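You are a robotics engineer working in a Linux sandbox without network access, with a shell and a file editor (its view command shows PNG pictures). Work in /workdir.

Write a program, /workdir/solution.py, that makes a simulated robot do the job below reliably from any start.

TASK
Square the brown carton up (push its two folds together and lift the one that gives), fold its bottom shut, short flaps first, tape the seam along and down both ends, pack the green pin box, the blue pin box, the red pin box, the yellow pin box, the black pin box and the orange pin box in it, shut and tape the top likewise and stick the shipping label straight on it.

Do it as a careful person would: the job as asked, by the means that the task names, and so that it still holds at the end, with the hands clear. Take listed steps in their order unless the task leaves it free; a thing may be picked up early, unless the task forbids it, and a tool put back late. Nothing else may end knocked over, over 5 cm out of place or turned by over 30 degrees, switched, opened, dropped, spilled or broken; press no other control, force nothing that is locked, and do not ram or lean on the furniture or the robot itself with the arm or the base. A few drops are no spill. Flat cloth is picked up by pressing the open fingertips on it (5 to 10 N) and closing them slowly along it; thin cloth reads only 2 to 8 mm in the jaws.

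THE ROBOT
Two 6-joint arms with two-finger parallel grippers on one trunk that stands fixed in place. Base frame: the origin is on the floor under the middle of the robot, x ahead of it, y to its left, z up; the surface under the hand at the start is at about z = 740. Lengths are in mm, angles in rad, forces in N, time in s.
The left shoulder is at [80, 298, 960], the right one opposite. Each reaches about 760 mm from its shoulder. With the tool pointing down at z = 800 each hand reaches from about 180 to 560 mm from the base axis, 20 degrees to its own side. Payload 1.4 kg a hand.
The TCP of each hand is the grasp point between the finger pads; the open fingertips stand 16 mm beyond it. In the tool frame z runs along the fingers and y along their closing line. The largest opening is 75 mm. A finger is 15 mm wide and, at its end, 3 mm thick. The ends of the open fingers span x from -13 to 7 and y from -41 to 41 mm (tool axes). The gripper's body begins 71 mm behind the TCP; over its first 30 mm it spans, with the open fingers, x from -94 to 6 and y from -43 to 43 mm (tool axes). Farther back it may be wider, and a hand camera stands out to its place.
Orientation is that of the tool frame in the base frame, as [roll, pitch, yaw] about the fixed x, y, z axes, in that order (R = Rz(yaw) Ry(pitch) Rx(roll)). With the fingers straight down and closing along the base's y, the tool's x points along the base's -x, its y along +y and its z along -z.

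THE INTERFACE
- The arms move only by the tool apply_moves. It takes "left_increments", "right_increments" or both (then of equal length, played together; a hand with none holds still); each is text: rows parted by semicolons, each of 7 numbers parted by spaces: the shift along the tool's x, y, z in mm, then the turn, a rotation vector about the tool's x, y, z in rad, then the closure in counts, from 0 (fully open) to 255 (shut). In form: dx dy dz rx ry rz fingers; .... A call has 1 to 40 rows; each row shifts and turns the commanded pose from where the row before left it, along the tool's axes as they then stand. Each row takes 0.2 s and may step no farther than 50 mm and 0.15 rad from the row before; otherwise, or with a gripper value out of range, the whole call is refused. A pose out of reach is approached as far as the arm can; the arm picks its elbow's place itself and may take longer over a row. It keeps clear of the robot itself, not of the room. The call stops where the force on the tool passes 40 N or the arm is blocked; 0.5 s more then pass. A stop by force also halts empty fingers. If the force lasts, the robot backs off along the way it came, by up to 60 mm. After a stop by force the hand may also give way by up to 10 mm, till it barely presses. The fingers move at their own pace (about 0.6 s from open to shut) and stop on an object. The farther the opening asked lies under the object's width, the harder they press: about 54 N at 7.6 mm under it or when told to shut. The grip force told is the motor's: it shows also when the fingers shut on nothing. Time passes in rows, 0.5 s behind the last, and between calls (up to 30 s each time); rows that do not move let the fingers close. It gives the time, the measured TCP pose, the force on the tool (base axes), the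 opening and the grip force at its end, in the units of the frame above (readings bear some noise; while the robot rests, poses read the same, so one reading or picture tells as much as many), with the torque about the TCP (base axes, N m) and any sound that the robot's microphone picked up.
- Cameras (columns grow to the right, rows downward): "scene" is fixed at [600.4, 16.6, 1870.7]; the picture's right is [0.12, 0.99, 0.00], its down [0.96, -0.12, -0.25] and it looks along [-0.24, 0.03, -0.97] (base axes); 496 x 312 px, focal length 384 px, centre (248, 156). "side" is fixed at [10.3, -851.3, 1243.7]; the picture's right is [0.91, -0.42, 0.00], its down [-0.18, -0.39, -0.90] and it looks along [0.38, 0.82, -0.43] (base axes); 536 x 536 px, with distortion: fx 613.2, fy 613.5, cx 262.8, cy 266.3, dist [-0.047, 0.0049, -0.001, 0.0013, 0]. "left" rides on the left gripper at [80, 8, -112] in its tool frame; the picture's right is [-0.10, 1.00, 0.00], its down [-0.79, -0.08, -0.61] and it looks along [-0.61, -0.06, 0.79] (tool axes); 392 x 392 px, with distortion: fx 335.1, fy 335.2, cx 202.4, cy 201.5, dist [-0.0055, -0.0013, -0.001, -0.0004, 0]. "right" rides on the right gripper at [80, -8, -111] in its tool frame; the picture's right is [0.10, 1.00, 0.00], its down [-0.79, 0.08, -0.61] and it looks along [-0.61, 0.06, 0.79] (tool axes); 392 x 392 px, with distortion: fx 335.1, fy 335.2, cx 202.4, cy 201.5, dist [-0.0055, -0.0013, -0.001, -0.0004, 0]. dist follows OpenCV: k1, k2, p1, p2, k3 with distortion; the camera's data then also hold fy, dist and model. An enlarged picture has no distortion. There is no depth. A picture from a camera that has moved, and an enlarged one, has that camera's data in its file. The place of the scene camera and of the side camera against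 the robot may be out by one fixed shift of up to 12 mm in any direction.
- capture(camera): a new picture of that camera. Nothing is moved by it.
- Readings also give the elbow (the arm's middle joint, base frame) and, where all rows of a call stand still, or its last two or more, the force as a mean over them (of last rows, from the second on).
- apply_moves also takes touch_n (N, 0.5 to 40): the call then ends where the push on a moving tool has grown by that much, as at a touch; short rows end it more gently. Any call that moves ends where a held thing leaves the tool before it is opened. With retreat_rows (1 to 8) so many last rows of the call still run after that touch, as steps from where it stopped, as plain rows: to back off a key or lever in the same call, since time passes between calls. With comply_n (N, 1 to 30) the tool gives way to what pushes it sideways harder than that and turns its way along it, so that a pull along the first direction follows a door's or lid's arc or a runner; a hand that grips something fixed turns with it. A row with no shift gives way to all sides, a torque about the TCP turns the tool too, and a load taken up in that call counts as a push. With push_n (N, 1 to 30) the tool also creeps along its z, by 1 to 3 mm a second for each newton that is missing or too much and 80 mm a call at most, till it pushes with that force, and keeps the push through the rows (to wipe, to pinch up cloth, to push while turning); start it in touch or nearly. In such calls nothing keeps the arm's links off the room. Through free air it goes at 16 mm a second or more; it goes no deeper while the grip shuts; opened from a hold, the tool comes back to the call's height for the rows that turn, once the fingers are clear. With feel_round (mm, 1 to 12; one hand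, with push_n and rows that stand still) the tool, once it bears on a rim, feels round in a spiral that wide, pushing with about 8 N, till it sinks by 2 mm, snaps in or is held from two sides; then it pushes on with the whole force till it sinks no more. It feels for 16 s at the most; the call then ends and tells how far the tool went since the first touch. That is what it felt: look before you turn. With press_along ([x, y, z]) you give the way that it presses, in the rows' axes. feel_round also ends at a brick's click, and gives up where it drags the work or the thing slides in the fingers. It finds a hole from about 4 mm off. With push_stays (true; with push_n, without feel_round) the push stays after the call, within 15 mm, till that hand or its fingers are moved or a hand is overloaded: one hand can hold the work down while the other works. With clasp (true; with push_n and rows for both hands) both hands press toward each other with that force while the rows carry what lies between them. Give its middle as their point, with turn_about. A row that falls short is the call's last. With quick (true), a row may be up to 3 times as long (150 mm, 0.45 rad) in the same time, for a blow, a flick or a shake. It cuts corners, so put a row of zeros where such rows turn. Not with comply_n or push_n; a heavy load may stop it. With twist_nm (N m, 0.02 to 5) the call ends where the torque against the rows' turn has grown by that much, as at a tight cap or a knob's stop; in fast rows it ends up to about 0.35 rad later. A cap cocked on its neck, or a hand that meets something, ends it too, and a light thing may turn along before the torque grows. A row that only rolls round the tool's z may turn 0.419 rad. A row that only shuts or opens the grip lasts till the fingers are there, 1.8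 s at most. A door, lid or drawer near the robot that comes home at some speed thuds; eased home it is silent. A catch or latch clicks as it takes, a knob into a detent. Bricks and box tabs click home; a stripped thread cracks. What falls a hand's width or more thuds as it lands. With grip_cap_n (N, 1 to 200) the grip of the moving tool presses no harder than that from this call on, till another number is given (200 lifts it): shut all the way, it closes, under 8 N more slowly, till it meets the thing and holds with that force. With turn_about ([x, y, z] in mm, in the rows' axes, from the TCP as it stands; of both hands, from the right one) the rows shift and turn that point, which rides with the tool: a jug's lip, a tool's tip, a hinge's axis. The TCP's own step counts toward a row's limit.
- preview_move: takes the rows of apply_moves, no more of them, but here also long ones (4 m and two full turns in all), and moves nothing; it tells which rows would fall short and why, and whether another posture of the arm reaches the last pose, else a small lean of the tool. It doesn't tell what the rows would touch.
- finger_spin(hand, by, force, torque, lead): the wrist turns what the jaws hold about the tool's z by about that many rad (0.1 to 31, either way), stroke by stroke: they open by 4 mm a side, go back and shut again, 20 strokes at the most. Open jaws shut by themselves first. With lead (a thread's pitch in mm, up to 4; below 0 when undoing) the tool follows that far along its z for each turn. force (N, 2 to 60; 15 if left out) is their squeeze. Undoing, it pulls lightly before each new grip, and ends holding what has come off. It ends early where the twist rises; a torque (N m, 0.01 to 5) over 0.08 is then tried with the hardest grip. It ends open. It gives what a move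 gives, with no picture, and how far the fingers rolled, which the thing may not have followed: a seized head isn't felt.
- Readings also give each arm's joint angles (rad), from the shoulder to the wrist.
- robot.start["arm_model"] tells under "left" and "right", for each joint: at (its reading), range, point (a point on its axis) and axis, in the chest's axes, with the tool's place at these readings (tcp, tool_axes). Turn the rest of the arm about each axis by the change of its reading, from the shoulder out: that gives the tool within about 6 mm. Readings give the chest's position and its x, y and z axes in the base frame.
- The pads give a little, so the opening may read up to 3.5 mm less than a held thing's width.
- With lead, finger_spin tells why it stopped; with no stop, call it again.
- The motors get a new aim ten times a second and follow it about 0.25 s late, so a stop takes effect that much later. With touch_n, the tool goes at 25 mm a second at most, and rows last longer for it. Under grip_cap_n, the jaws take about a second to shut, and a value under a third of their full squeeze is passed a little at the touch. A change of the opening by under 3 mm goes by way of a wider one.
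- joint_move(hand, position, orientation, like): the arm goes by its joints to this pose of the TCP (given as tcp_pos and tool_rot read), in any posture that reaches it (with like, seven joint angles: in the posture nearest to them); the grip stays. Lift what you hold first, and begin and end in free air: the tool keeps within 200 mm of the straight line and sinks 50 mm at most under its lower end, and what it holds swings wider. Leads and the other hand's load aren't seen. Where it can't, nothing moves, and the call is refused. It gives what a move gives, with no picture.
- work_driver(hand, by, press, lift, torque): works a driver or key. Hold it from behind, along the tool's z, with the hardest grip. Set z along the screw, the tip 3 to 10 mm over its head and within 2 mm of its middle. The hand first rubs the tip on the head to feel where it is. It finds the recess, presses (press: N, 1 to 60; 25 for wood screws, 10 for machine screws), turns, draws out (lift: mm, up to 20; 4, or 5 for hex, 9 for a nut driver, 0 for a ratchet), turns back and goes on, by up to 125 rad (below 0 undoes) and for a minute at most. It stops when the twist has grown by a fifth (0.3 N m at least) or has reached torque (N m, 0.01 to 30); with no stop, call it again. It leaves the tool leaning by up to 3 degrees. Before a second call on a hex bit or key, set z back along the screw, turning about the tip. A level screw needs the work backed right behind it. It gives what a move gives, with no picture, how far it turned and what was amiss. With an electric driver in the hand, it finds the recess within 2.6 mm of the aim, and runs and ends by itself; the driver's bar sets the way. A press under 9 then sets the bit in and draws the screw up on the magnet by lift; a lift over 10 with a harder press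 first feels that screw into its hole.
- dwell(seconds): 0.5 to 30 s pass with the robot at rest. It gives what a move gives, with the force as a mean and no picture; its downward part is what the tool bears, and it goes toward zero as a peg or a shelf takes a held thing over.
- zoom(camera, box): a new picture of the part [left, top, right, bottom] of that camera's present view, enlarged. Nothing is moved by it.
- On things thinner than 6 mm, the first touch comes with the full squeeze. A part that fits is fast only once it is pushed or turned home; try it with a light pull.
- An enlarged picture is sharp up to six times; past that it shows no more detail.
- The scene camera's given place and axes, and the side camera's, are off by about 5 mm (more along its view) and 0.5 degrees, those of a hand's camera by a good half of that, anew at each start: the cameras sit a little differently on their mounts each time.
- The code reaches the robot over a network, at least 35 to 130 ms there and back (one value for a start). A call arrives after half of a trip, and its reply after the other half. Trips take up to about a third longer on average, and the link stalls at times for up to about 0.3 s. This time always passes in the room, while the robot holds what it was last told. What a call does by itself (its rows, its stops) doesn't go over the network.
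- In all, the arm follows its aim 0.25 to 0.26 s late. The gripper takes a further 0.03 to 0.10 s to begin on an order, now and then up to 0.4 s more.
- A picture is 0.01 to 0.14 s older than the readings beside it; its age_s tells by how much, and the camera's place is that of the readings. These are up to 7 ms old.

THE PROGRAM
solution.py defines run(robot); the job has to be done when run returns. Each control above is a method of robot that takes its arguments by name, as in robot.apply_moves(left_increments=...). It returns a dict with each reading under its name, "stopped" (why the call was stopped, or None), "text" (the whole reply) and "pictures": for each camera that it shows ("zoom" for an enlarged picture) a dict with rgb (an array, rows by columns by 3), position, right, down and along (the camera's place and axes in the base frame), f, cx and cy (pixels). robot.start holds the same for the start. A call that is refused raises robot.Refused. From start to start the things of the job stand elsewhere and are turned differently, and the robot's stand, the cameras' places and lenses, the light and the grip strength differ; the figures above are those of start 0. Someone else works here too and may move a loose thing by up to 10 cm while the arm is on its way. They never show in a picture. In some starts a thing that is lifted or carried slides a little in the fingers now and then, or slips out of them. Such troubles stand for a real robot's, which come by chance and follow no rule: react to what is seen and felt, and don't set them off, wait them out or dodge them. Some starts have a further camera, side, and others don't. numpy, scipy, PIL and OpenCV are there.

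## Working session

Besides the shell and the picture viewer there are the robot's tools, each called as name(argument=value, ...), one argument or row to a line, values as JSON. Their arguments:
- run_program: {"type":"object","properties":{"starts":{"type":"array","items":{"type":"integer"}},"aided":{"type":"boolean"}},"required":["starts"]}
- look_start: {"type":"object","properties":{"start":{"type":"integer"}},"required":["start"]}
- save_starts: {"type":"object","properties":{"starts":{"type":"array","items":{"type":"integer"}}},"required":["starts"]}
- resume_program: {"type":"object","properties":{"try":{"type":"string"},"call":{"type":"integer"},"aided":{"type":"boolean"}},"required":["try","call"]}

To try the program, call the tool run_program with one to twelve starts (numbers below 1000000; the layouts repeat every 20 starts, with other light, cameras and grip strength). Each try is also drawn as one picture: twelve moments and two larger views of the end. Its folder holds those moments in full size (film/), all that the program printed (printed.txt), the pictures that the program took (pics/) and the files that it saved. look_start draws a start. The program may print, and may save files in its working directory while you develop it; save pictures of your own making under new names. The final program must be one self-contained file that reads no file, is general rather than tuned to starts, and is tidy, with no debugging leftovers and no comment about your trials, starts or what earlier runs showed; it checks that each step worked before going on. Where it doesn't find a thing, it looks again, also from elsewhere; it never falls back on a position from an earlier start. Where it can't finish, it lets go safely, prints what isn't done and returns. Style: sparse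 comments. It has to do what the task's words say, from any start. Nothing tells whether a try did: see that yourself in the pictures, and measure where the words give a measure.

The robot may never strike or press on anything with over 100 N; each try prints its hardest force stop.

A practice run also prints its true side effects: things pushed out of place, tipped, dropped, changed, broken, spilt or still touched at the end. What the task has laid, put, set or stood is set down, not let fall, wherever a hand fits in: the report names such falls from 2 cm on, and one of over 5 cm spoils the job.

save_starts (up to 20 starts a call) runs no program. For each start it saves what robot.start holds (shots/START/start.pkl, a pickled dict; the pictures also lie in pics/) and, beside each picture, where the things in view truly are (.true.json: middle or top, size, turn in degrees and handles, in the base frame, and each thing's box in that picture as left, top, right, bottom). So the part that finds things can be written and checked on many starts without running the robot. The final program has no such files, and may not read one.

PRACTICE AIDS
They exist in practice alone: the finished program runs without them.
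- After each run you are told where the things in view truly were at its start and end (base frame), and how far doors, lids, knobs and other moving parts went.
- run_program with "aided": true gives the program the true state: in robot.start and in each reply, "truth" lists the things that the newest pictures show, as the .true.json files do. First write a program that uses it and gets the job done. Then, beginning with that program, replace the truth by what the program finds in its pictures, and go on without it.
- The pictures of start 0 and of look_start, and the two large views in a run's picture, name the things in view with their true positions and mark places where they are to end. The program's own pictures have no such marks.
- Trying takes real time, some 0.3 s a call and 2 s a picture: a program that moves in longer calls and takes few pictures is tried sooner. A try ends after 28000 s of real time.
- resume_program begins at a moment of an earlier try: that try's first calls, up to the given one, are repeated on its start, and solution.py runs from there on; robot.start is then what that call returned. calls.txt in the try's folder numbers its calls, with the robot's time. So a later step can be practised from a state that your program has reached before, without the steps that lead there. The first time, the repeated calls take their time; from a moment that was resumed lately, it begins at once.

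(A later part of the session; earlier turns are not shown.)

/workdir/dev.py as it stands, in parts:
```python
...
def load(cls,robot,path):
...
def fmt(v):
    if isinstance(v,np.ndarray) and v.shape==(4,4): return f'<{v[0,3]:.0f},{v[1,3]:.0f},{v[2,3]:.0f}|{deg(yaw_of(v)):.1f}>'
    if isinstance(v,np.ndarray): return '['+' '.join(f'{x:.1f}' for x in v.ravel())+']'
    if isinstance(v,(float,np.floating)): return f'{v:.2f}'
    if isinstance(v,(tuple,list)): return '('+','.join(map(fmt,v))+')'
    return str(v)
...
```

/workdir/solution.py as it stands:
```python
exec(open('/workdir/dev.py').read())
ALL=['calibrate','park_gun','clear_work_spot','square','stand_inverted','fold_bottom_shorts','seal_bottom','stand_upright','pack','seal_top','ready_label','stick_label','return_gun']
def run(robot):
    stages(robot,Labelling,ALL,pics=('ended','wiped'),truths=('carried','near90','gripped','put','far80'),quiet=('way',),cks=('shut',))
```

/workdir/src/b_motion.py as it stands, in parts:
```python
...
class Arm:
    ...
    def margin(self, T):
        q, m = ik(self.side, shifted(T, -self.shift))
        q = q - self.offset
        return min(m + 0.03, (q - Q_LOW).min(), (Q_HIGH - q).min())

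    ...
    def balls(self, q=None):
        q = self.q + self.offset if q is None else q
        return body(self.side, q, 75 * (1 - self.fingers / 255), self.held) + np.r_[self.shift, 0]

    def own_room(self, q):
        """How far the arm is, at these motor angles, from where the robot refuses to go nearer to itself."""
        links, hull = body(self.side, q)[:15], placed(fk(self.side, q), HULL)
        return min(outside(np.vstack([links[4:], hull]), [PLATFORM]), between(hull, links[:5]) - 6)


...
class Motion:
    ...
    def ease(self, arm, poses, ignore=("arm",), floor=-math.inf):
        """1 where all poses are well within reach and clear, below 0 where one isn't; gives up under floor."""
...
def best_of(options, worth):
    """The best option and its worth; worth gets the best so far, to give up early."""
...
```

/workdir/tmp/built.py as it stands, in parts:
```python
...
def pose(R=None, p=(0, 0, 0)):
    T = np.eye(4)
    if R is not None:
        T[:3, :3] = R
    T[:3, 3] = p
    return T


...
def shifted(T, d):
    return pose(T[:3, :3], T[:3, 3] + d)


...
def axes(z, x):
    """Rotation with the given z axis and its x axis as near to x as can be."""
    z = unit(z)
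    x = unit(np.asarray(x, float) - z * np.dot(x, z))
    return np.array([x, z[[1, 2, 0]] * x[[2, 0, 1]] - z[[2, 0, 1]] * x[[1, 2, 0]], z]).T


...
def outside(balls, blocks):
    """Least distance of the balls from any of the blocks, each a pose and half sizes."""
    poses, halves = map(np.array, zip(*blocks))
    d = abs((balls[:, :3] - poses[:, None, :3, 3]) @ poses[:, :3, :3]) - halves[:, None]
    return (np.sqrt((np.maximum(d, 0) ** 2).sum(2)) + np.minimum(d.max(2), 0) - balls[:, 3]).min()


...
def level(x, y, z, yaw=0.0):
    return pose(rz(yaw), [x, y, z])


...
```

View /workdir/tmp/m.png

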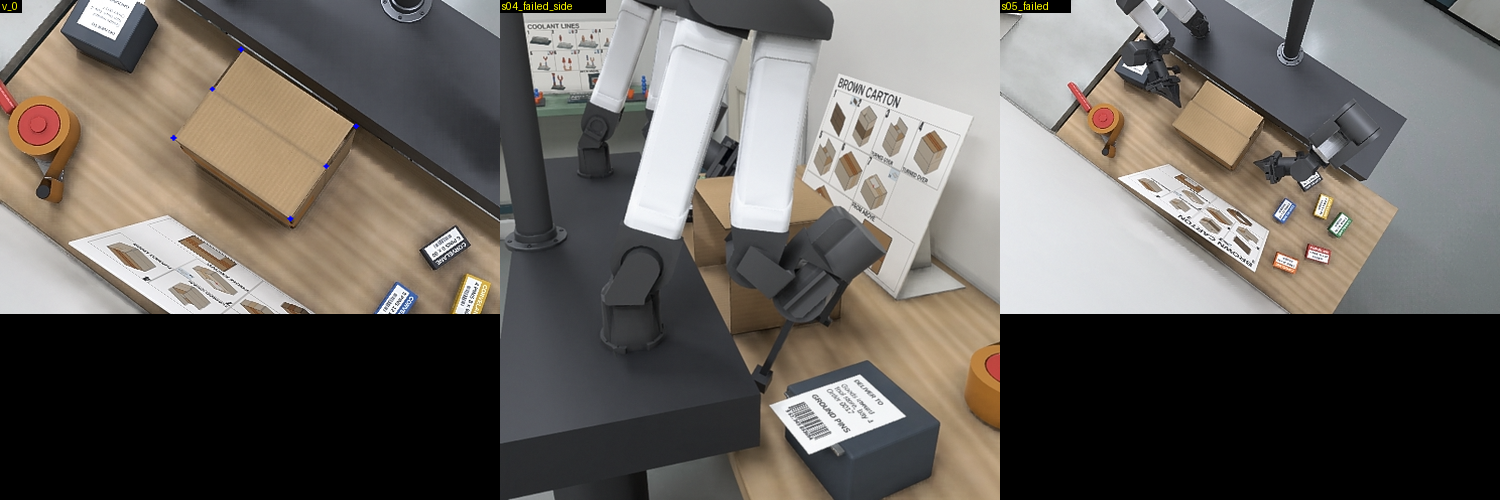

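```bash
cd /workdir && cat src/a_kin.py src/b_motion.py
```

```text
"""Squares a flat carton, closes and tapes it round six pin boxes and labels it."""
import copy
import itertools
import math

import cv2
import numpy as np
from scipy.optimize import minimize
from scipy.spatial.transform import Rotation

TABLE = 740.0
X, Y, Z = np.eye(3)
DOWN = np.diag([-1.0, 1.0, -1.0])
Q_LOW = np.array([-2.583, -1.535, 0.035, -1.535, 0.035, -2.059])
Q_HIGH = np.array([3.019, 2.059, 3.054, 1.535, 3.106, 2.059])
WRIST_TO_TCP = np.array([44.0, 0.0, 166.3])
STIFFNESS = np.array([80.0, 80.0, 80.0, 10.2, 10.2, 10.2]) * 1000
rad, deg = np.radians, np.degrees


def vec(*a):
    return np.array(a, float)


def unit(v):
    return np.asarray(v, float) / np.linalg.norm(v)


def rot(v):
    return cv2.Rodrigues(np.asarray(v, float))[0]


def rotvec(R):
    v = vec(R[2, 1] - R[1, 2], R[0, 2] - R[2, 0], R[1, 0] - R[0, 1]) / 2
    s, c = math.sqrt(v @ v), (R[0, 0] + R[1, 1] + R[2, 2] - 1) / 2
    return v * math.atan2(s, c) / max(s, 1e-12) if c > -0.9 else Rotation.from_matrix(R).as_rotvec()


def rx(a):
    c, s = math.cos(a), math.sin(a)
    return np.array([[1, 0, 0], [0, c, -s], [0, s, c]])


def ry(a):
    c, s = math.cos(a), math.sin(a)
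    return np.array([[c, 0, s], [0, 1, 0], [-s, 0, c]])


def rz(a):
    c, s = math.cos(a), math.sin(a)
    return np.array([[c, -s, 0], [s, c, 0], [0, 0, 1]])


def wrap(a, period=2 * math.pi):
    return (a + period / 2) % period - period / 2


def pose(R=None, p=(0, 0, 0)):
    T = np.eye(4)
    if R is not None:
        T[:3, :3] = R
    T[:3, 3] = p
    return T


def inv(T):
    return pose(T[:3, :3].T, -T[:3, :3].T @ T[:3, 3])


def at(T, points):
    return np.asarray(points, float) @ T[:3, :3].T + T[:3, 3]


def shifted(T, d):
    return pose(T[:3, :3], T[:3, 3] + d)


def blend(A, B, s):
    turn = rotvec(A[:3, :3].T @ B[:3, :3])
    return pose(A[:3, :3] @ rot(turn * s), A[:3, 3] + s * (B[:3, 3] - A[:3, 3]))


def gap_between(A, B):
    return np.linalg.norm(B[:3, 3] - A[:3, 3]), np.linalg.norm(rotvec(A[:3, :3].T @ B[:3, :3]))


def axes(z, x):
    """Rotation with the given z axis and its x axis as near to x as can be."""
    z = unit(z)
    x = unit(np.asarray(x, float) - z * np.dot(x, z))
    return np.array([x, z[[1, 2, 0]] * x[[2, 0, 1]] - z[[2, 0, 1]] * x[[1, 2, 0]], z]).T


def yaw_of(T):
    return math.atan2(T[1, 0], T[0, 0])


def chain(side, q):
    """Tool pose, and a point on and the direction of each joint axis. side: +1 right, -1 left."""
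    base = vec(60, -300 * side, 960)
    A = rz(side * q[0])
    shoulder = base + 20 * A[:, 0]
    elbow = shoulder + A @ ry(q[1]) @ vec(0, 0, 264)
    pitch = elbow + A @ ry(q[1] + q[2] - math.pi / 2) @ vec(245, 0, 60)
    B = A @ ry(q[1] + q[2] + q[3] - math.pi)
    wrist = pitch - 74 * B[:, 2]
    R = B @ rx(-side * (q[4] - math.pi / 2)) @ rz(-side * q[5]) @ DOWN
    points = np.array([base, shoulder, elbow, pitch, wrist, wrist])
    ways = np.array([side * Z, A[:, 1], A[:, 1], A[:, 1], -side * B[:, 0], side * R[:, 2]])
    return pose(R, wrist + R @ WRIST_TO_TCP), points, ways


def fk(side, q):
    return chain(side, q)[0]


def ik(side, T):
    """Joint angles (elbow up) and their least margin to a limit in rad; below 0 out of reach."""
    R = T[:3, :3]
    w = T[:3, 3] - R @ WRIST_TO_TCP - vec(60, -300 * side, 960)
    az = math.atan2(w[1], w[0])
    M = rz(-az) @ R @ DOWN
    phi = math.atan2(M[0, 2], M[2, 2])
    lean = -math.asin(max(-1.0, min(1.0, M[1, 2])))
    roll = math.atan2(M[1, 0], M[1, 1])
    r = math.hypot(w[0], w[1]) - 20 + 74 * math.sin(phi)
    h = w[2] + 74 * math.cos(phi)
    upper, fore = 264.0, math.hypot(245, 60)
    c = (r * r + h * h - upper ** 2 - fore ** 2) / (2 * upper * fore)
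    bend = math.acos(max(-1.0, min(1.0, c)))
    q2 = math.atan2(r, h) - math.atan2(fore * math.sin(bend), upper + fore * math.cos(bend))
    q3 = bend + math.atan2(60, 245)
    q = vec(side * az, q2, q3, wrap(phi + math.pi - q2 - q3), math.pi / 2 - side * lean, -side * roll)
    margin = min((q - Q_LOW).min(), (Q_HIGH - q).min(), bend - 0.25 if c < 1 else -0.25 - (c - 1))
    return q, margin


def tip(point, z, x, back=16.0):
    """Tool pose with the fingertips at a point."""
    R = axes(z, x)
    return pose(R, np.asarray(point, float) - back * R[:, 2])


HAND = np.array([[-68, 0, -90, 44], [-20, 0, -90, 44], [-44, 0, -135, 40], [-32, 0, -52, 26], [-12, 0, -20, 14],
                 [40, 0, -110, 10], [87, 0, -120, 20]], float)
# The hand as the robot itself keeps it clear of its body.
HULL = np.array([[-52, 0, -72, 43], [-25, 0, -84, 40], [-43, 0, -139, 31], [-89, 0, -113, 11], [81, 0, -121, 19]]
                + [[x, s * y, z, r] for s in (-1, 1)
                   for x, y, z, r in ((-1, 35, 9, 10), (-18, 26, -32, 32), (-80, 47, -62, 19), (-8, 43, -56, 23))], float)
LINKS = np.vstack([np.linspace(*np.eye(6)[[a, a + 1]], n) for a, n in ((0, 7), (2, 5))] + [[0, 0, 0, 0.4, 0.6, 0], np.eye(6)[4:]])


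def body(side, q, opening=0.0, load=None):
    """The arm as balls (x, y, z, radius), the hand and its load last."""
    T, points, ways = chain(side, q)
    knee = points[2] + rz(side * q[0]) @ ry(q[1] + q[2] - math.pi / 2) @ vec(60, 0, 60)
    motor = points[4] - 58 * side * ways[4]
    links = LINKS @ np.c_[[points[1], points[2], knee, points[3], points[4], motor], [40, 40, 36, 38, 40, 34]]
    fingers = [[x, s * (opening / 2 + y), z, r] for s in (-1, 1)
               for x, y, z, r in ((-2, 2, 10, 6), (-10, 4, -25, 12), (-80, 10, -62, 19))]
    hand = np.vstack([HAND, fingers] + ([] if load is None else [load]))
    return np.vstack([links, placed(T, hand)])


def between(balls, others):
    return (np.linalg.norm(balls[:, None, :3] - others[:, :3], axis=2) - balls[:, 3:] - others[:, 3]).min()


def outside(balls, blocks):
    """Least distance of the balls from any of the blocks, each a pose and half sizes."""
    poses, halves = map(np.array, zip(*blocks))
    d = abs((balls[:, :3] - poses[:, None, :3, 3]) @ poses[:, :3, :3]) - halves[:, None]
    return (np.sqrt((np.maximum(d, 0) ** 2).sum(2)) + np.minimum(d.max(2), 0) - balls[:, 3]).min()


def block(frame, x0, x1, y0, y1, z0, z1):
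    return frame @ pose(None, vec(x0 + x1, y0 + y1, z0 + z1) / 2), vec(x1 - x0, y1 - y0, z1 - z0) / 2


def placed(T, balls):
    return np.c_[at(T, balls[:, :3]), balls[:, 3]]


def level(x, y, z, yaw=0.0):
    return pose(rz(yaw), [x, y, z])


PLAY = rad([0.17, 0.06, 0.03, 0.03, 0.06, 0.08])
FLEX = vec(0.04, 0.04, 0.05, 0.055, 0.055, 0.03)
PLATFORM = (pose(None, [0, 0, 825]), vec(161, 428, 31))
MAST = (pose(None, [-22, 0, 1200]), vec(32, 32, 330))
TIP = vec(0, 0, 16)
PARK = vec(-0.9, -0.45, 1.85, 1.1, 1.57, 0)


class Failed(Exception):
    pass


def need(condition, trouble):
    if not condition:
        raise Failed(trouble)


def succeeds(step, *arguments):
    try:
        step(*arguments)
        return True
    except Failed:
        return False


class Arm:
    """One arm. Poses handed in and out are true ones; the motors' frame differs by the joint offsets."""

    def __init__(self, name, start):
        self.name, self.side = name, 1 if name == "right" else -1
        self.offset, self.bias, self.way = np.zeros((3, 6))
        self.shift = np.zeros(3)
        self.fingers, self.loads, self.held = 0, {}, None
        self.q = None
        self.take(start)
        self.cmd, self.last, self.lost, self.home = self.read.copy(), None, True, self.q
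        self.nominal_mount = self.mount = inv(self.read) @ camera_pose(start["pictures"][name])

    def take(self, reply):
        n = self.name
        self.read = pose(Rotation.from_euler("xyz", reply[n + "_tool_rot"]).as_matrix(), reply[n + "_tcp_pos"])
        q = np.array(reply[n + "_joint angles"])[[0, 1, 3, 4, 5, 6]]
        if self.q is not None:
            self.way = np.clip(self.way + (q - self.q) / 0.003, -1, 1)
        self.q = q
        self.force = np.array(reply.get(n + "_mean force", reply[n + "_force"]), float)
        self.gap, self.squeeze = reply[n + "_finger_gap"], reply[n + "_gripper_force"]

    def fk(self, q):
        return shifted(fk(self.side, q), self.shift)

    def ik(self, T):
        return ik(self.side, shifted(T, -self.shift))[0]

    @property
    def strain(self):
        return ik(self.side, self.cmd)[0] - self.q

    @property
    def links(self):
        """Joint angles beyond the gears' play and give, without the offsets."""
        return self.q - PLAY * self.way - FLEX * self.strain

    @property
    def now(self):
        return self.fk(self.links + self.offset)

    @property
    def aim(self):
        return self.last if self.last is not None else self.now

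    def give(self, q):
        """How far the joints yield to the loads: each a force that the hand exerts, and its point in the tool."""
        if not self.loads:
            return np.zeros(6)
        T, points, ways = chain(self.side, q)
        torque = sum((np.cross(at(T, p) - points, f) * ways).sum(1) for f, p in self.loads.values())
        return torque / STIFFNESS * (1 + FLEX)

    def motor(self, T):
        q = self.ik(T)
        q = q - self.offset + self.bias + self.give(q)
        return fk(self.side, np.clip(q, Q_LOW + 0.004, Q_HIGH - 0.004))

    def margin(self, T):
        q, m = ik(self.side, shifted(T, -self.shift))
        q = q - self.offset
        return min(m + 0.03, (q - Q_LOW).min(), (Q_HIGH - q).min())

    def push(self, force=None, point=TIP):
        """Sets the force that the next moves are to exert."""
        self.loads.pop("push", None)
        if force is not None:
            self.loads["push"] = np.asarray(force, float), point

    def where(self, frame, point=TIP):
        return at(inv(frame) @ self.now, point)

    def balls(self, q=None):
        q = self.q + self.offset if q is None else q
        return body(self.side, q, 75 * (1 - self.fingers / 255), self.held) + np.r_[self.shift, 0]

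    def own_room(self, q):
        """How far the arm is, at these motor angles, from where the robot refuses to go nearer to itself."""
        links, hull = body(self.side, q)[:15], placed(fk(self.side, q), HULL)
        return min(outside(np.vstack([links[4:], hull]), [PLATFORM]), between(hull, links[:5]) - 6)


def camera_pose(picture):
    R = np.array([picture["right"], picture["down"], picture["along"]], float).T
    return pose(Rotation.from_matrix(R).as_matrix(), picture["position"])


def counts(opening):
    return int(round(min(255, max(0, 255 * (1 - opening / 75)))))


class Motion:
    def __init__(self, robot):
        self.robot = robot
        self.L, self.R = Arm("left", robot.start), Arm("right", robot.start)
        self.reply, self.heard = robot.start, ""
        self.blocks = {"table": [block(pose(), 0, 1000, -1000, 1000, TABLE - 100, TABLE)],
                       "leaflet": [block(pose(ry(0.42), [560, 0, 850]), -25, 25, -330, 330, -200, 200)]}

    def took(self, reply):
        self.reply = reply
        self.L.take(reply)
        self.R.take(reply)
        self.heard += "".join(line for line in reply["text"].splitlines() if line.startswith("heard"))

    def other(self, arm):
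        return self.L if arm is self.R else self.R

    def play(self, plans, **options):
        """Sends motor poses, a row each. Returns why it stopped, or None."""
        total = len(next(iter(plans.values())))
        for first in range(0, total, 40):
            text = {}
            for arm, poses in plans.items():
                rows, last = [], arm.cmd
                for T in poses[first:first + 40]:
                    D = inv(last) @ T
                    rows.append(" ".join(f"{v:.5f}" for v in [*D[:3, 3], *rotvec(D[:3, :3])]) + f" {arm.fingers}")
                    last = T
                text[arm.name + "_increments"] = ";".join(rows)
            self.took(self.robot.apply_moves(**text, **options))
            stopped = self.reply["stopped"]
            for arm in (self.L, self.R):
                part = plans[arm][first:first + 40] if arm in plans else [arm.cmd]
                if stopped:
                    arm.cmd = arm.read if "measured one" in stopped else nearest_on([arm.cmd] + part, arm.read)
                    arm.last = arm.last if arm not in plans and not arm.loads else None
                else:
                    arm.cmd = part[-1]
                arm.lost |= bool(stopped) or arm.name + " hand out of reach" in self.reply["text"]
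            if stopped:
                return stopped
        return None

    def move(self, paths, step=30.0, turn=0.1, rest=0, **options):
        """Straight lines through true poses; the arms pass their waypoints together."""
        paths = {arm: [p] if isinstance(p, np.ndarray) else list(p) for arm, p in paths.items()}
        count = max(len(p) for p in paths.values())
        paths = {arm: [arm.aim] + p + p[-1:] * (count - len(p)) for arm, p in paths.items()}
        plans = {arm: [] for arm in paths}
        for k in range(count):
            gaps = np.array([gap_between(p[k], p[k + 1]) for p in paths.values()])
            n = max(1, math.ceil(max(gaps[:, 0].max() / step, gaps[:, 1].max() / turn) - 1e-6))
            for arm, p in paths.items():
                plans[arm] += [arm.motor(blend(p[k], p[k + 1], (i + 1) / n)) for i in range(n)]
        for arm, p in paths.items():
            plans[arm] = eased(arm, arm.motor(p[0]), plans[arm])
        stopped = self.play(refined({arm: p + p[-1:] * rest for arm, p in plans.items()}), **options)
        for arm, p in paths.items():
            arm.last = None if stopped else p[-1]
        need(not stopped or "touch_n" in options, stopped)
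        return stopped

    def hold(self, *arms, rows=2, **options):
        return self.play({arm: [arm.cmd] * rows for arm in arms}, **options)

    def grip(self, arms, opening, **options):
        arms = [arms] if isinstance(arms, Arm) else arms
        for arm in arms:
            arm.fingers = counts(opening)
        return self.hold(*arms, rows=1, **options)

    def settle(self, *arms, tolerance=1.8, tries=3):
        """Trims the joint commands until the readings match the aims; for free air."""
        for _ in range(tries):
            off = {arm: arm.aim for arm in arms
                   if max(np.divide(gap_between(arm.now, arm.aim), (1, 0.01))) > tolerance}
            if not off:
                return
            for arm, T in off.items():
                arm.bias = np.clip(arm.bias + 0.9 * (arm.ik(T) - arm.links - arm.offset), -0.2, 0.2)
            self.move(off)

    def room(self, arm, q, ignore=(), other=None):
        """Least distance of the arm, at these joint angles, from all that it could meet."""
        balls = arm.balls(q)
        gaps = [outside(balls[4:], self.things(ignore) + [MAST]), arm.own_room(q - arm.offset) - 5]
        if arm.held is not None:
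            load = balls[-len(arm.held):]
            gaps += [outside(load, [PLATFORM]) + 10, between(load, np.vstack([balls[:5], [60, -300 * arm.side, 900, 50]]))]
        if "arm" not in ignore:
            gaps.append(between(balls, self.other(arm).balls() if other is None else other) - 30)
        return min(gaps)

    def things(self, ignore=()):
        return [b for name, parts in self.blocks.items() if name not in ignore for b in parts]

    def ease(self, arm, poses, ignore=("arm",), floor=-math.inf):
        """1 where all poses are well within reach and clear, below 0 where one isn't; gives up under floor."""
        ease = min(1.0, min(arm.margin(T) for T in poses) / 0.3)
        for T in poses:
            if ease <= floor:
                break
            ease = min(ease, self.room(arm, arm.ik(T), ignore) / 20)
        return ease

    def route(self, arm, goal, ignore=()):
        """Joint waypoints to the goal that keep clear of everything."""
        first = arm.ik(arm.aim)
        ends = [min(18, self.room(arm, q, ignore) - 3) for q in (first, goal)]

        def shortfall(qs):
            worst = 0
            for a, b in zip(qs, qs[1:]):
                for q in np.linspace(a, b, 2 + int(abs(b - a).max() / 0.09))[1:]:
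                    wanted = min(18, *(e + 40 * abs(q - end).max() for e, end in zip(ends, (first, goal))))
                    worst = max(worst, wanted - self.room(arm, q, ignore))
                    if worst > least:
                        return worst
            return worst

        def raised(q, by):
            return np.clip(q + by * vec(0, -0.9, 0.25, 0.4, 0, 0), Q_LOW + 0.05, Q_HIGH - 0.05)

        rng = np.random.default_rng(0)
        middle = (first + goal) / 2
        options = [[], [raised(middle, 0.3)], [raised(first, 0.3), raised(goal, 0.3)], [raised(middle, 0.6)],
                   [raised(first, 0.6), raised(goal, 0.6)], [raised(first, 0.3), PARK, raised(goal, 0.3)]]
        options += [[np.clip(raised(middle, 0.4) + rng.normal(0, 0.2 + k / 150, 6), Q_LOW + 0.1, Q_HIGH - 0.1)]
                    for k in range(60)]
        best, least = None, math.inf
        for via in options:
            if all(abs(ik(arm.side, fk(arm.side, q))[0] - q).max() < 1e-3 for q in via):
                lack = shortfall([first] + via + [goal])
                if lack < least:
                    best, least = via, lack
                if lack <= 0:
                    break
        return [first] + best + [goal]

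    def travel(self, goals, rate=0.12, ignore=()):
        """Goes by the joints, through free air, to poses or joint angles."""
        goals = {arm: T if T.ndim == 2 else arm.fk(T) for arm, T in goals.items()}
        plans = {}
        for arm, T in goals.items():
            self.resume(arm)
            qs = self.route(arm, arm.ik(T), ignore + (("arm",) if len(goals) > 1 else ()))
            path = [q for a, b in zip(qs, qs[1:]) for q in np.linspace(a, b, 2 + int(abs(b - a).max() / rate))[1:]]
            if arm.held is None:
                arm.bias = np.zeros(6)
            plans[arm] = eased(arm, arm.motor(arm.aim), [arm.motor(arm.fk(q)) for q in path])
        count = max(len(p) for p in plans.values())
        stopped = self.play(refined({arm: p + p[-1:] * (count - len(p)) for arm, p in plans.items()}))
        for arm, T in goals.items():
            arm.last = None if stopped else T
        need(not stopped, stopped)

    def resume(self, arm):
        """After a stop the commanded pose is known only roughly; this sets it anew."""
        if arm.lost:
            T = arm.motor(arm.now)
            try:
                self.took(self.robot.joint_move(hand=arm.name, position=list(T[:3, 3]),
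                                                orientation=list(Rotation.from_matrix(T[:3, :3]).as_euler("xyz"))))
                arm.cmd, arm.last, arm.lost = T, None, False
            except self.robot.Refused:
                pass

    def park(self, *arms):
        away = {arm: PARK for arm in arms if arm.last is None or abs(arm.ik(arm.last) - PARK).max() > 0.01}
        if away:
            self.travel(away)

    def rise(self, arm, height):
        """Straight up, or as nearly so as the arm reaches."""
        arm.last, now = None, arm.now
        inward = unit((vec(60, -300 * arm.side, 0) - now[:3, 3]) * [1, 1, 0])
        for share, back in itertools.product((1, 0.5), (0, 0.25, 0.5)):
            T = shifted(now, share * height * (Z + back * inward))
            if arm.margin(T) > min(0.12, arm.margin(now)):
                succeeds(self.move, {arm: T}) or succeeds(self.move, {arm: T})
                return

    def withdraw(self, *arms):
        """After a mishap: eases off, opens any grip, rises and parks."""
        for arm in arms:
            arm.loads, arm.held, arm.bias, arm.last = {}, None, np.zeros(6), None
            if arm.squeeze > 5 and arm.fingers > 225:
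                self.grip(arm, min(75, arm.gap + 14))
        carton = self.blocks.get("carton", [])
        for arm in arms:
            if abs(arm.q + arm.offset - PARK).max() > 0.3:
                rims = [T[2, 3] + half[2] for T, half in carton if outside(arm.balls()[15:], carton) < 0]
                self.rise(arm, np.clip(max(rims + [TABLE + 180]) + 35 - arm.now[2, 3], 50, 150))
            succeeds(self.park, arm) or succeeds(self.park, arm)

    def persist(self, step, tries=3):
        """Tries a step anew, from a fresh look, where it fails."""
        for attempt in range(tries):
            try:
                return step(attempt)
            except Failed as trouble:
                self.note("failed", str(trouble)[:90])
                if attempt == tries - 1:
                    raise
                self.withdraw(self.R, self.L)

    def note(self, *a):
        pass

    def holds(self, arm, width, tolerance=4.0):
        return abs(arm.gap - width) < tolerance


def best_of(options, worth):
    """The best option and its worth; worth gets the best so far, to give up early."""
    best, most = None, -math.inf
    for option in options:
        value = worth(option, most)
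        if value > most:
            best, most = option, value
    return best, most


def eased(arm, first, poses, rows=5):
    """Spreads a change of trim or load over the first rows."""
    jump = ik(arm.side, arm.cmd)[0] - ik(arm.side, first)[0]
    rows = min(rows, len(poses))
    return [fk(arm.side, ik(arm.side, T)[0] + jump * (1 - (i + 1) / rows)) if i + 1 < rows else T
            for i, T in enumerate(poses)]


def refined(plans):
    """Splits rows that are too long for the robot."""
    out = {arm: [] for arm in plans}
    last = {arm: arm.cmd for arm in plans}
    for k in range(len(next(iter(plans.values())))):
        gaps = np.array([gap_between(last[arm], p[k]) for arm, p in plans.items()])
        n = max(1, math.ceil(max(gaps[:, 0].max() / 48, gaps[:, 1].max() / 0.145)))
        for arm, p in plans.items():
            out[arm] += [blend(last[arm], p[k], (i + 1) / n) for i in range(n)]
            last[arm] = p[k]
    return out


def nearest_on(poses, T):
    """The pose on a polyline of poses that is nearest to T."""
    best, least = poses[0], math.inf
    for A, B in zip(poses, poses[1:]):
        d = np.r_[B[:3, 3] - A[:3, 3], 100 * rotvec(B[:3, :3] @ A[:3, :3].T)]
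        e = np.r_[T[:3, 3] - A[:3, 3], 100 * rotvec(T[:3, :3] @ A[:3, :3].T)]
        s = min(1.0, max(0.0, d @ e / (d @ d + 1e-9)))
        miss = np.linalg.norm(e - s * d)
        if miss < least:
            best, least = blend(A, B, s), miss
    return best
```

```bash
cd /workdir && cat src/e_sight.py src/f_gun.py
```

```text
GUN_BALLS = np.array([[-285, 33, 0, 18], [-255, 33, 0, 18], [-225, 33, 0, 18], [-195, 33, 0, 18], [-106, 58, 0, 56],
                      [-60, 20, 0, 30], [-150, 45, 0, 30], [-25, 10, 0, 26], [0, 0, 0, 22]], float)


GUN_PLAN = np.array([[a, 33, -5, 12] for a in range(-285, -150, 20)] + [[-106, 58, -15, 55], [-150, 45, -15, 15], [-60, 15, -15, 20],
                     [-25, 15, -15, 20], [0, 0, -15, 13]], float)


def gun_blocks(gun):
    return [block(gun, -297, -160, 21, 45, -29, 16), block(gun, -165, -50, 4, 114, -29, 29),
            block(gun, -60, 13, -13, 40, -29, 29)]


def flat_blocks(flat):
    return [block(flat, -128, 128, -272, 112, 0, 12)]


class Sight(Motion):
    def __init__(self, robot):
        super().__init__(robot)
        picture = robot.start["pictures"]["scene"]
        self.scene = View(picture, camera_pose(picture))
        self.scene.hide(np.vstack([self.L.balls(), self.R.balls()]))
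        self.leaflet = self.table = self.gun = self.gun_home = self.label = self.carton = self.carried = None
        self.boxes, self.packed, self.lid_seen, self.crowded = {}, [], True, False

    def hand_view(self, arm, box=(0, 0, 392, 392)):
        picture = self.robot.zoom(camera=arm.name, box=[int(v) for v in box])["pictures"]["zoom"]
        view = View(picture, arm.now @ arm.mount, arm)
        half = arm.gap / 2
        for s in (-1, 1):
            finger = [[9, s * (half - 1), 19], [9, s * (half + 5), 19], [9, s * (half + 14), -20],
                      [9, s * (half + 50), -75], [9, s * (half - 2), -75], [-16, s * (half - 2), 19],
                      [-55, s * (half - 2), -55], [-16, s * (half + 5), 19]]
            outline = cv2.convexHull(view.pixels(at(arm.now, finger)).astype(np.int32))
            cv2.fillConvexPoly(view.free, outline, 0)
        view.free[max(0, int(view.centre[1] + 0.42 * view.f)):] = 0
        view.hide(self.other(arm).balls()[4:])
        return view

    def scene_view(self, middle, reach):
        """Enlarges the scene camera's picture round a point."""
        corners = self.scene.pixels([middle + reach * rz(a)[:, 0] for a in rad(np.arange(0, 360, 45))])
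        size = self.scene.rgb.shape[1::-1]
        low, high = np.clip(corners.min(0), 0, np.subtract(size, 40)), np.clip(corners.max(0) + 1, 40, size)
        picture = self.robot.zoom(camera="scene", box=[int(v) for v in (*low, *high)])["pictures"]["zoom"]
        view = View(picture, self.scene.T)
        for arm in (self.L, self.R):
            view.hide(arm.balls())
        return view

    def view_from(self, arm, target, distance, tilts=(10, 25, 40, 55)):
        """Takes a picture of a place from as steeply above it as the arm can."""
        near = arm.ik(arm.aim)
        bearing = math.atan2(target[1] + 300 * arm.side, target[0] - 60)
        screens = [PLATFORM] + [b for b in self.blocks.get("carton", []) if outside(np.r_[target, 10][None], [b]) > 0]

        def posed(option):
            tilt, swing, roll = rad(option)
            frame = pose(rz(bearing + swing) @ ry(-tilt) @ rz(roll) @ axes(-Z, Y), target)
            return frame @ pose(None, -distance * Z) @ pose(rx(-0.22)) @ inv(arm.mount)

        def worth(option, floor):
            T = posed(option)
            sight = np.linspace(np.r_[(T @ arm.mount)[:3, 3], 0], np.r_[target, 35], 12)[:-1]
            cost = option[0] / 60 + 0.15 * abs(arm.ik(T) - near).max() - min(0, outside(sight, screens)) / 20
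            return min(0.7, self.ease(arm, [T], (), (floor + cost) / 3)) * 3 - cost

        option, _ = best_of(itertools.product(tilts, (0, -35, 35, -70, 70), (0, -45, 45, -90, 90)), worth)
        arm.fingers = 0
        self.travel({arm: posed(option)})
        return self.hand_view(arm)

    def calibrate(self):
        """Looks over the table with all three cameras, and fits the robot's model to the pictures."""
        L, R = self.L, self.R
        self.park(L, R)
        views = [self.scene_view(vec(*middle), reach) for middle, reach in
                 (((430, 310, 760), 290), ((590, 0, 860), 270), ((370, -60, 750), 300), ((400, -430, 780), 270))]
        for left, right in zip(TOUR["left"], TOUR["right"]):
            self.travel({L: np.array(left), R: np.array(right)})
            views += [self.hand_view(L), self.hand_view(R)]
            if right[0] > 1:
                views.insert(4, self.scene_view(vec(400, -480, 780), 300))
        bundle = Bundle(views, (L, R))
        if len(bundle.points) < 30:
            raise Failed("the cameras' pictures could not be matched")
        for arm, x in ((L, bundle.x), (R, bundle.x[15:])):
            arm.offset, arm.shift, arm.last = x[:6], bundle.shift(arm.side)[0], None
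            arm.mount = arm.nominal_mount @ pose(rot(x[6:9]), x[9:12])
        for view in views + [self.scene]:
            view.T = bundle.camera(view)[0]
        self.survey(views, bundle.points)

    def survey(self, views, points):
        left = [view for view in views if view.side < 0]
        self.leaflet = find_leaflet(points, views[1:2])
        self.table = find_table(self.scene, self.leaflet)
        self.blocks["leaflet"] = [block(self.leaflet @ pose(ry(LEAFLET_LEAN)), -2, 70, -214, 214, 0, 310),
                                  block(self.leaflet, 0, 136, -214, 214, 0, 60)]
        self.blocks["wall"] = [block(self.leaflet, 130, 300, -1000, 1000, -100, 1000)]
        for view in views[:1] + left:
            if len(self.boxes) < len(COLOURS):
                for name, (_, box) in find_boxes(view, self.on_table(-130, 390), (260, 260)).items():
                    self.set_box(name, self.boxes.get(name, box))
        self.set_gun(self.seek("tape gun", find_gun, self.on_table(-130, -310), (230, 200), views[4:2:-1]))
        self.set_label(self.seek("label", find_label, self.on_table(-160, -450), (230, 180), views[4:2:-1]))
        self.carton = find_flat(views[2:3], level(*self.on_table(-190, 80), TABLE), 130)[1]
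        self.blocks["carton"] = flat_blocks(self.carton)

    def seek(self, name, find, middle, half, views):
        """Looks for a thing on the right in these views, then with the right hand from above."""
        places = ([*(middle[:2] + shift), TABLE + 50] for shift in ((0, 0), (-90, 0), (90, 0), (0, 90), (0, -90)))
        for view in itertools.chain(views, (self.view_from(self.R, vec(*place), 340) for place in places)):
            found = find(view, middle, half)
            if found is not None:
                return found
        raise Failed(f"the {name} was not found")

    def on_table(self, x, y):
        return at(self.table, [x, y, 0])[:2]

    def set_box(self, name, box):
        half = size_of(box) / 2
        self.boxes[name], self.blocks[name] = box, [(shifted(box, -half[2] * Z), half)]

    def set_gun(self, gun):
        self.gun, self.blocks["gun"] = gun, gun_blocks(gun)

    def set_label(self, label):
        self.label = label
        self.blocks["feeder"] = [block(label, -60, 60, -34, 86, -75, 0)]
        self.blocks["label"] = [block(label, -38, 38, -57, 57, -75, 1)]


GUN_WEIGHT, GUN_MIDDLE, HANDLE_WIDTH = 4.8, vec(-125, 45, 0), 21.5


def gun_grasp(tilt, way, back=0.0):
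    """The tool in the gun's frame; way is +1 with the camera toward the nose, -1 toward the handle's end."""
    return pose(axes(ry(-rad(tilt)) @ -Z, way * X), [-188 + 2 * way - back, 33.3, -2])


PLAIN_GRASPS = [gun_grasp(tilt, -1) for tilt in (25, 16, 35)]
SLIDING_GRASPS = [gun_grasp(tilt, -1, 18 - 1.3 * tilt) for tilt in (0, -8, -16)]


def outline(frame, x0, x1, y0, y1, z=15.0):
    """Points along the sides of an oblong, as balls."""
    corners = [(x0, y0), (x1, y0), (x1, y1), (x0, y1), (x0, y0)]
    points = np.vstack([np.linspace(a, b, 12) for a, b in zip(corners, corners[1:])])
    return placed(frame, np.c_[points, np.tile([z, 0], (len(points), 1))])


class Layout(Sight):
    """Chooses where on the table each step is done."""

    def inside_table(self, points):
        x, y, _ = at(inv(self.table), points).T
        return min(x.min() + 335, y.min() + 535, 550 - y.max())

    def from_boxes(self, balls):
        return outside(balls, [b for name in COLOURS for b in self.blocks.get(name, [])] + [MAST])

    def squaring_spot(self, slack=0.0):
        """Where the flat carton should lie, with room for the hands at its folds."""
        here = self.carton

        def worth(F, _):
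            fold = np.vstack([outline(F, -128, 128, 60, 112), outline(F, -20, 60, 112, 135)])
            right = at(F, -286 * Y)
            lacks = [self.from_boxes(outline(F, -128, 128, -272, 112)) - 25, self.from_boxes(fold) - 42,
                     outside(outline(F, -128, 128, -272, 112, 5), self.blocks["leaflet"]) - 8,
                     F[0, 3] - 305, right[0] - np.interp(right[1], [-450, -300], [345, 305]), (440 - F[0, 3]) / 2,
                     self.inside_table(at(F, [[-40, -110, 0], [-40, 110, 0]])), (F[0, 3] - F[1, 3] - 275) / 3]
            far, turn = gap_between(F, here)
            return np.minimum(lacks, 0).sum() - 0.05 * far - 10 * turn - slack * (F is not here)

        return best_of([here] + [level(here[0, 3] + x, here[1, 3] + y, TABLE, yaw_of(here) * k) for k in (1, 0.5, 0)
                                 for x in range(-40, 101, 10) for y in range(-90, 21, 10)], worth)[0]

    def plan_spots(self):
        """Where the carton is shut and taped (the gun must clear the mast), turned over, and packed."""
        foot = self.leaflet[0, 3]
        x = np.clip(380, foot - 230, foot - 134)
        y, yaw = (np.interp(x, [337, 355, 380, 420], a) for a in ([-160, -145, -110, -80], [29, 33, 39, 47]))
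        self.work_spot = level(x, y, TABLE, rad(yaw))
        self.taping_grasp = gun_grasp(np.interp(x, [337, 380], [8, 20]), 1)
        self.standing_spot = level(np.clip(335, foot - 243, foot - 150), -40, TABLE)
        x = np.clip(330, foot - 220, foot - 150)
        self.middle_spot = level(x, -40, TABLE)
        across = math.sqrt(438 ** 2 - (x - 60) ** 2)
        self.packing_spot = level(x, 300 - across, TABLE, math.atan2(x - 60, across))

    def parking_spot(self, flat):
        """A place for the gun, out of the way and turned so that the hand can take it either way round."""
        things = self.things(("table", "gun")) + flat_blocks(flat)
        fold = [block(flat, -40, 70, -300, -270, 0, 200)]
        carton = [block(self.work_spot, -83, 83, -113, 113, 0, 200)]

        def worth(G, floor):
            balls = placed(G, GUN_PLAN)
            values = [(outside(balls, things) - 4) / 25, outside(balls, fold) / 25, outside(balls, carton) / 130,
                      (self.inside_table(at(G, [GUN_MIDDLE])) - 10) / 60]
            bonus = 0.1 * np.minimum(values, 1.5).sum()
            if min(1, *values) + bonus > floor:
                values.append(outside(self.R.balls(self.R.ik(G @ self.taping_grasp)), carton) / 80)
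            for grasps, turns, weight in (([self.taping_grasp], [0], 1.3), (PLAIN_GRASPS, [0], 1.3),
                                          ([self.taping_grasp], [-0.12, 0.12], 1.8)):
                if min(1, *values) + bonus > floor:
                    places = [G @ pose(rz(turn), GUN_MIDDLE) @ pose(None, -GUN_MIDDLE) for turn in turns]
                    values.append(weight * self.grasp_for(places, grasps, (floor - bonus) / weight)[1])
            return min(1, *values) + bonus

        options = [level(*self.on_table(x, y), TABLE + 29, rad(yaw)) @ pose(None, -GUN_MIDDLE)
                   for x in range(-320, 70, 20) for y in range(-520, -190, 20) for yaw in range(-135, 136, 10)]
        return best_of([G for G in options if self.R.margin(G @ self.taping_grasp) > 0.05], worth)[0]

    def handy_spot(self, G, shifts):
        """The place, these shifts from G, where the hand has most room over the gun's handle."""
        things = self.things(("table", "gun"))

        def worth(place, floor):
            cost = gap_between(G, place)[0] / 200
            room = (outside(placed(place, GUN_PLAN), things) + 2) / 15
            return min(0.8, room, self.grasp_for([place], PLAIN_GRASPS, floor + cost)[1]) - cost

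        self.R.fingers = counts(50)
        return best_of([G @ pose(None, [a, b, 0]) for a in shifts for b in (0, -12, 12)], worth)[0]

    def grasp_for(self, places, grasps, floor=-math.inf):
        return best_of(grasps, lambda H, best: self.ease(self.R, [shifted(G @ H, h * Z) for G in places for h in (0, 80)],
                                                         ("arm", "gun", "table"), max(best, floor)))


class Gun(Layout):
    @property
    def gun_taken(self):
        return self.gun is not None and "gun" not in self.blocks

    def look_for_gun(self):
        middle = at(self.gun, [-140, 45, 0])
        self.park(self.R)
        self.set_gun(self.seek("tape gun", find_gun, middle, (230, 230), [self.scene_view(middle, 280)]))

    def grip_gun(self, grasps, bound_for=()):
        R = self.R
        looked_twice = False
        for _ in range(4):
            R.fingers = counts(50)
            H, ease = self.grasp_for([self.gun, *bound_for], grasps)
            need(ease > 0 or H is not self.taping_grasp, "the hand has no room over the tape gun")
            T, middle = self.gun @ H, at(self.gun, [-140, 45, 0])
            self.travel({R: shifted(T, 80 * Z)})
            self.move({R: shifted(T, 50 * Z)})
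            self.settle(R)
            view, before = self.scene_view(middle, 280), self.gun
            self.note("above", ease, gun_stays(view, before), view)
            if gun_stays(view, before) or looked_twice:
                break
            self.look_for_gun()
            looked_twice = gap_between(before, self.gun)[0] < 8
        if self.gun_home is None:
            self.gun_home = self.gun
        need(not self.move({R: T}, step=15, touch_n=18), "the hand met something over the tape gun")
        self.settle(R, tries=2)
        self.grip(R, 0, grip_cap_n=200)
        need(self.holds(R, HANDLE_WIDTH), "the tape gun's handle was missed")
        return H

    def slide_gun(self):
        """Shifts the gun away from the robot, whose own body is in the hand's way."""
        R = self.R
        H = self.grip_gun(SLIDING_GRASPS)
        G = self.handy_spot(self.gun, (25, 35, 45, 55))
        R.push(2 * G[:3, 0])
        self.move({R: G @ H}, step=8, rest=2)
        R.push()
        self.let_go_gun(G, H)

    def take_gun(self, grasps, bound_for=()):
        R = self.R
        self.look_for_gun()
        R.fingers = counts(50)
        if grasps is PLAIN_GRASPS and self.grasp_for([self.gun], grasps)[1] < min(
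                0.4, self.grasp_for([self.gun], SLIDING_GRASPS)[1]):
            self.slide_gun()
            self.look_for_gun()
        H = self.grasp = self.grip_gun(grasps, bound_for)
        R.held, R.loads["weight"] = placed(inv(H), GUN_BALLS), (GUN_WEIGHT * Z, at(inv(H), GUN_MIDDLE))
        del self.blocks["gun"]
        self.move({R: shifted(self.gun @ H, 70 * Z)}, step=15)
        need(self.holds(R, HANDLE_WIDTH), "the tape gun slipped from the fingers")

    def lay_gun(self, G):
        R, T = self.R, G @ self.grasp
        self.travel({R: shifted(T, 70 * Z)})
        self.move({R: shifted(T, 25 * Z)})
        self.settle(R)
        self.move({R: T}, step=8)
        R.loads, R.held = {}, None
        self.let_go_gun(G, self.grasp)

    def let_go_gun(self, G, H):
        self.move({self.R: G @ H}, rest=2)
        self.set_gun(G)
        self.grip(self.R, 50)
        self.move({self.R: shifted(G @ H, 80 * Z)})

    def put_gun_down(self):
        """Lays the gun on its spot if it is still in the hand."""
        R = self.R
        for _ in range(3):
            if self.gun_taken and self.holds(R, HANDLE_WIDTH):
                succeeds(self.lay_gun, self.gun_spot)
        if self.gun_taken:
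            self.set_gun(level(*at(R.now @ inv(self.grasp), GUN_MIDDLE)[:2], TABLE + 29) @ pose(None, -GUN_MIDDLE))
            super().withdraw(R)

    def withdraw(self, *arms):
        R = self.R
        if R in arms and self.gun_taken:
            R.push()
            self.rise(R, 50)
            self.put_gun_down()
        super().withdraw(*arms)

    def move_gun(self, G):
        def step(_):
            self.take_gun(PLAIN_GRASPS, [G])
            self.lay_gun(G)
            self.look_for_gun()
            far, turn = gap_between(self.gun @ pose(None, GUN_MIDDLE), G @ pose(None, GUN_MIDDLE))
            self.note("gun", far, deg(turn))
            need(far < 20 and turn < 0.2, "the tape gun does not lie where it should")

        self.persist(step, 4)

    def ready_gun(self):
        """Lays the gun on its spot anew if the hand has too little room where it lies."""
        self.look_for_gun()
        self.R.fingers = counts(50)
        here, there = (self.grasp_for([G], [self.taping_grasp])[1] for G in (self.gun, self.gun_spot))
        if here < min(0.35, there - 0.1):
            self.move_gun(self.gun_spot)

    def park_gun(self):
        self.plan_spots()
        self.gun_spot = self.parking_spot(self.squaring_spot(6))
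        self.move_gun(self.gun_spot)
```

```bash
cd /workdir && cat > tmp/t2.py <<'E'
exec(open('/workdir/dev.py').read())
j=load(Labelling,None,'065_start109/ck_seal_bottom')
print(fmt(j.leaflet),fmt(j.middle_spot),fmt(j.standing_spot),fmt(j.packing_spot),deg(j.L.offset),deg(j.R.offset),j.L.shift,j.R.shift)
j.L.fingers=j.R.fingers=255
def hand(arm, option, M, out=0.0, up=0.0):
    lean, pitch, roll = rad(option)
    R = ry(-pitch) @ axes(arm.side * Y * math.cos(lean) - Z * math.sin(lean), -X) @ rz(roll)
    return shifted(M @ tip([0, -arm.side * (113 + out), 0], R[:, 2], R[:, 0]), up * Z)
for x in (315,322,335,345,355):
  for hx in (-12,0):
    start=level(x,-38,740)@pose(None,[hx,0,83]);spot=j.middle_spot
    up = level(min(spot[0, 3], 340), spot[1, 3], TABLE + 145)
    end = shifted(spot, (83+hx) * Z) @ pose(ry(math.pi / 2))
    path = [start, shifted(start, 30 * Z), up] + [up @ pose(ry(rad(a))) for a in (30, 60, 90)]+[shifted(end,18*Z),end]
    for arm in (j.L,j.R):
        def poses(o): return [hand(arm,o,M,*a) for M in (path[0],path[-1]) for a in ((22,),(36,30))]+[hand(arm,o,M) for M in path]
        out=[]
        for rolls in ((0,),(0,-20,20,-40,40)):
            o,e=best_of(itertools.product((35,27,45,55,20),range(-20,91,5),rolls),lambda o,f:j.ease(arm,poses(o),('arm','carton'),f))
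            out.append((o,round(e,2)))
            if rolls==(0,): P=poses(o)
        print(x,hx,arm.name,out,'marg',np.round([arm.margin(T) for T in P],2).min(),'own',np.round([arm.own_room(arm.ik(T)-arm.offset) for T in P]),{n:round(min(outside(arm.balls(arm.ik(T))[4:],b) for T in P)) for n,b in j.blocks.items() if n!='carton' and min(outside(arm.balls(arm.ik(T))[4:],b) for T in P)<25})
E
python3 tmp/t2.py; grep -h -A3 "locate" runs/06[135]_*/log.txt | grep "clasp (" | awk '{print $NF}' | sort -n | head -20 | tr '\n' ' '
```

```text
<472,80,740|3.2> <322,-40,740|0.0> <322,-40,740|0.0> <322,-51,740|36.7> [-0.   0.5 -0.1  6.2  0.8  0.5] [ 0.1  0.7  0.  -0.  -0.8  3.2] [22.7  5.3 -2.7] [0.9 2.1 4.6]
315 -12 left [((35, 55, 0), np.float64(-0.37)), ((55, 60, 40), np.float64(-0.19))] marg -0.05 own [  5.   5. 113. 113.   4.   4.  26.  61. 112. 117. 122. 114.] {'leaflet': -7}
315 -12 right [((35, 55, 0), np.float64(0.13)), ((35, 50, -20), np.float64(0.22))] marg 0.07 own [ 19.  18. 100.  87.  19.  18.  37.  62.  93.  79.  98. 105.] {'gun': 3}
315 0 left [((35, 55, 0), np.float64(-0.17)), ((55, 60, 40), np.float64(-0.11))] marg 0.01 own [ 17.  18. 118. 109.  16.  16.  26.  61. 112. 117. 127. 119.] {'leaflet': -3}
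315 0 right [((35, 55, 0), np.float64(0.38)), ((35, 55, 0), np.float64(0.38))] marg 0.11 own [ 31.  30.  96.  82.  31.  30.  37.  62.  93.  79.  94. 100.] {'gun': 15}
322 -12 left [((27, 55, 0), np.float64(-0.37)), ((55, 60, 40), np.float64(-0.14))] marg -0.11 own [ 26.  26.  99. 111.  25.  25.  37.  54.  98. 115. 107. 100.] {'leaflet': -2}
322 -12 right [((45, 50, 0), np.float64(0.18)), ((35, 50, -20), np.float64(0.29))] marg 0.07 own [ 9.  9. 93. 81.  9.  9. 26. 77. 95. 77. 92. 98.] {'gun': 21}
322 0 left [((45, 60, 0), np.float64(-0.12)), ((35, 55, -20), np.float64(-0.01))] marg -0.04 own [ 10.  10. 127. 115.   9.   8.  14.  63. 120. 124. 133. 127.] {'leaflet': 2}
322 0 right [((35, 55, 0), np.float64(0.47)), ((35, 55, 0), np.float64(0.47))] marg 0.14 own [ 38.  37.  96.  82.  38.  37.  37.  62.  93.  79.  94. 100.] {'gun': 15}
335 -12 left [((45, 60, 0), np.float64(-0.11)), ((55, 60, 40), np.float64(-0.04))] marg -0.03 own [ 11.  11. 121. 119.  10.   9.  14.  63. 120. 124. 131. 121.] {'leaflet': -2}
335 -12 right [((35, 60, 0), np.float64(0.34)), ((35, 60, 0), np.float64(0.34))] marg 0.1 own [ 42.  41. 104.  90.  42.  41.  40.  54.  92.  84. 102. 109.] {'gun': 14}
335 0 left [((45, 60, 0), np.float64(0.07)), ((35, 50, -40), np.float64(0.14))] marg 0.02 own [ 23.  23. 127. 115.  22.  22.  14.  63. 120. 124. 133. 127.] {'leaflet': 2}
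335 0 right [((35, 55, 0), np.float64(0.65)), ((35, 55, 0), np.float64(0.65))] marg 0.19 own [ 51.  50.  96.  82.  51.  50.  37.  62.  93.  79.  94. 100.] {'gun': 15}
345 -12 left [((45, 60, 0), np.float64(-0.11)), ((55, 60, 40), np.float64(0.04))] marg 0.01 own [ 21.  21. 121. 119.  20.  20.  14.  63. 120. 124. 131. 121.] {'leaflet': -2}
345 -12 right [((35, 60, 0), np.float64(0.46)), ((35, 60, 0), np.float64(0.46))] marg 0.14 own [ 52.  51. 104.  90.  52.  51.  40.  54.  92.  84. 102. 109.] {'gun': 14}
345 0 left [((45, 60, 0), np.float64(0.09)), ((35, 55, -40), np.float64(0.19))] marg 0.06 own [ 33.  34. 127. 115.  32.  32.  14.  63. 120. 124. 133. 127.] {'leaflet': 2}
345 0 right [((35, 55, 0), np.float64(0.67)), ((35, 55, 0), np.float64(0.67))] marg 0.2 own [ 61.  60.  96.  82.  61.  60.  37.  62.  93.  79.  94. 100.] {'gun': 15}
355 -12 left [((45, 60, 0), np.float64(-0.11)), ((35, 55, -40), np.float64(0.16))] marg 0.05 own [ 31.  32. 121. 119.  30.  30.  14.  63. 120. 124. 131. 121.] {'leaflet': -2}
355 -12 right [((45, 55, 0), np.float64(0.47)), ((35, 55, -20), np.float64(0.53))] marg 0.14 own [ 43.  42. 100.  87.  43.  43.  23.  70.  95.  81.  98. 105.] {}
355 0 left [((20, 55, 0), np.float64(0.09)), ((35, 55, -40), np.float64(0.34))] marg 0.05 own [ 71.  84.  90. 104.  68.  83.  49.  49.  85. 113. 100.  91.] {'table': 18, 'leaflet': 2}
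355 0 right [((35, 55, 0), np.float64(0.67)), ((35, 55, 0), np.float64(0.67))] marg 0.2 own [ 71.  70.  96.  82.  71.  70.  37.  62.  93.  79.  94. 100.] {'gun': 15}
-0.37 -0.37 -0.37 -0.25 -0.24 -0.20 0.17 0.18 0.18 0.18 0.18 0.20 0.22 0.25 0.29 0.31 0.33 0.33 0.38 0.39 
```

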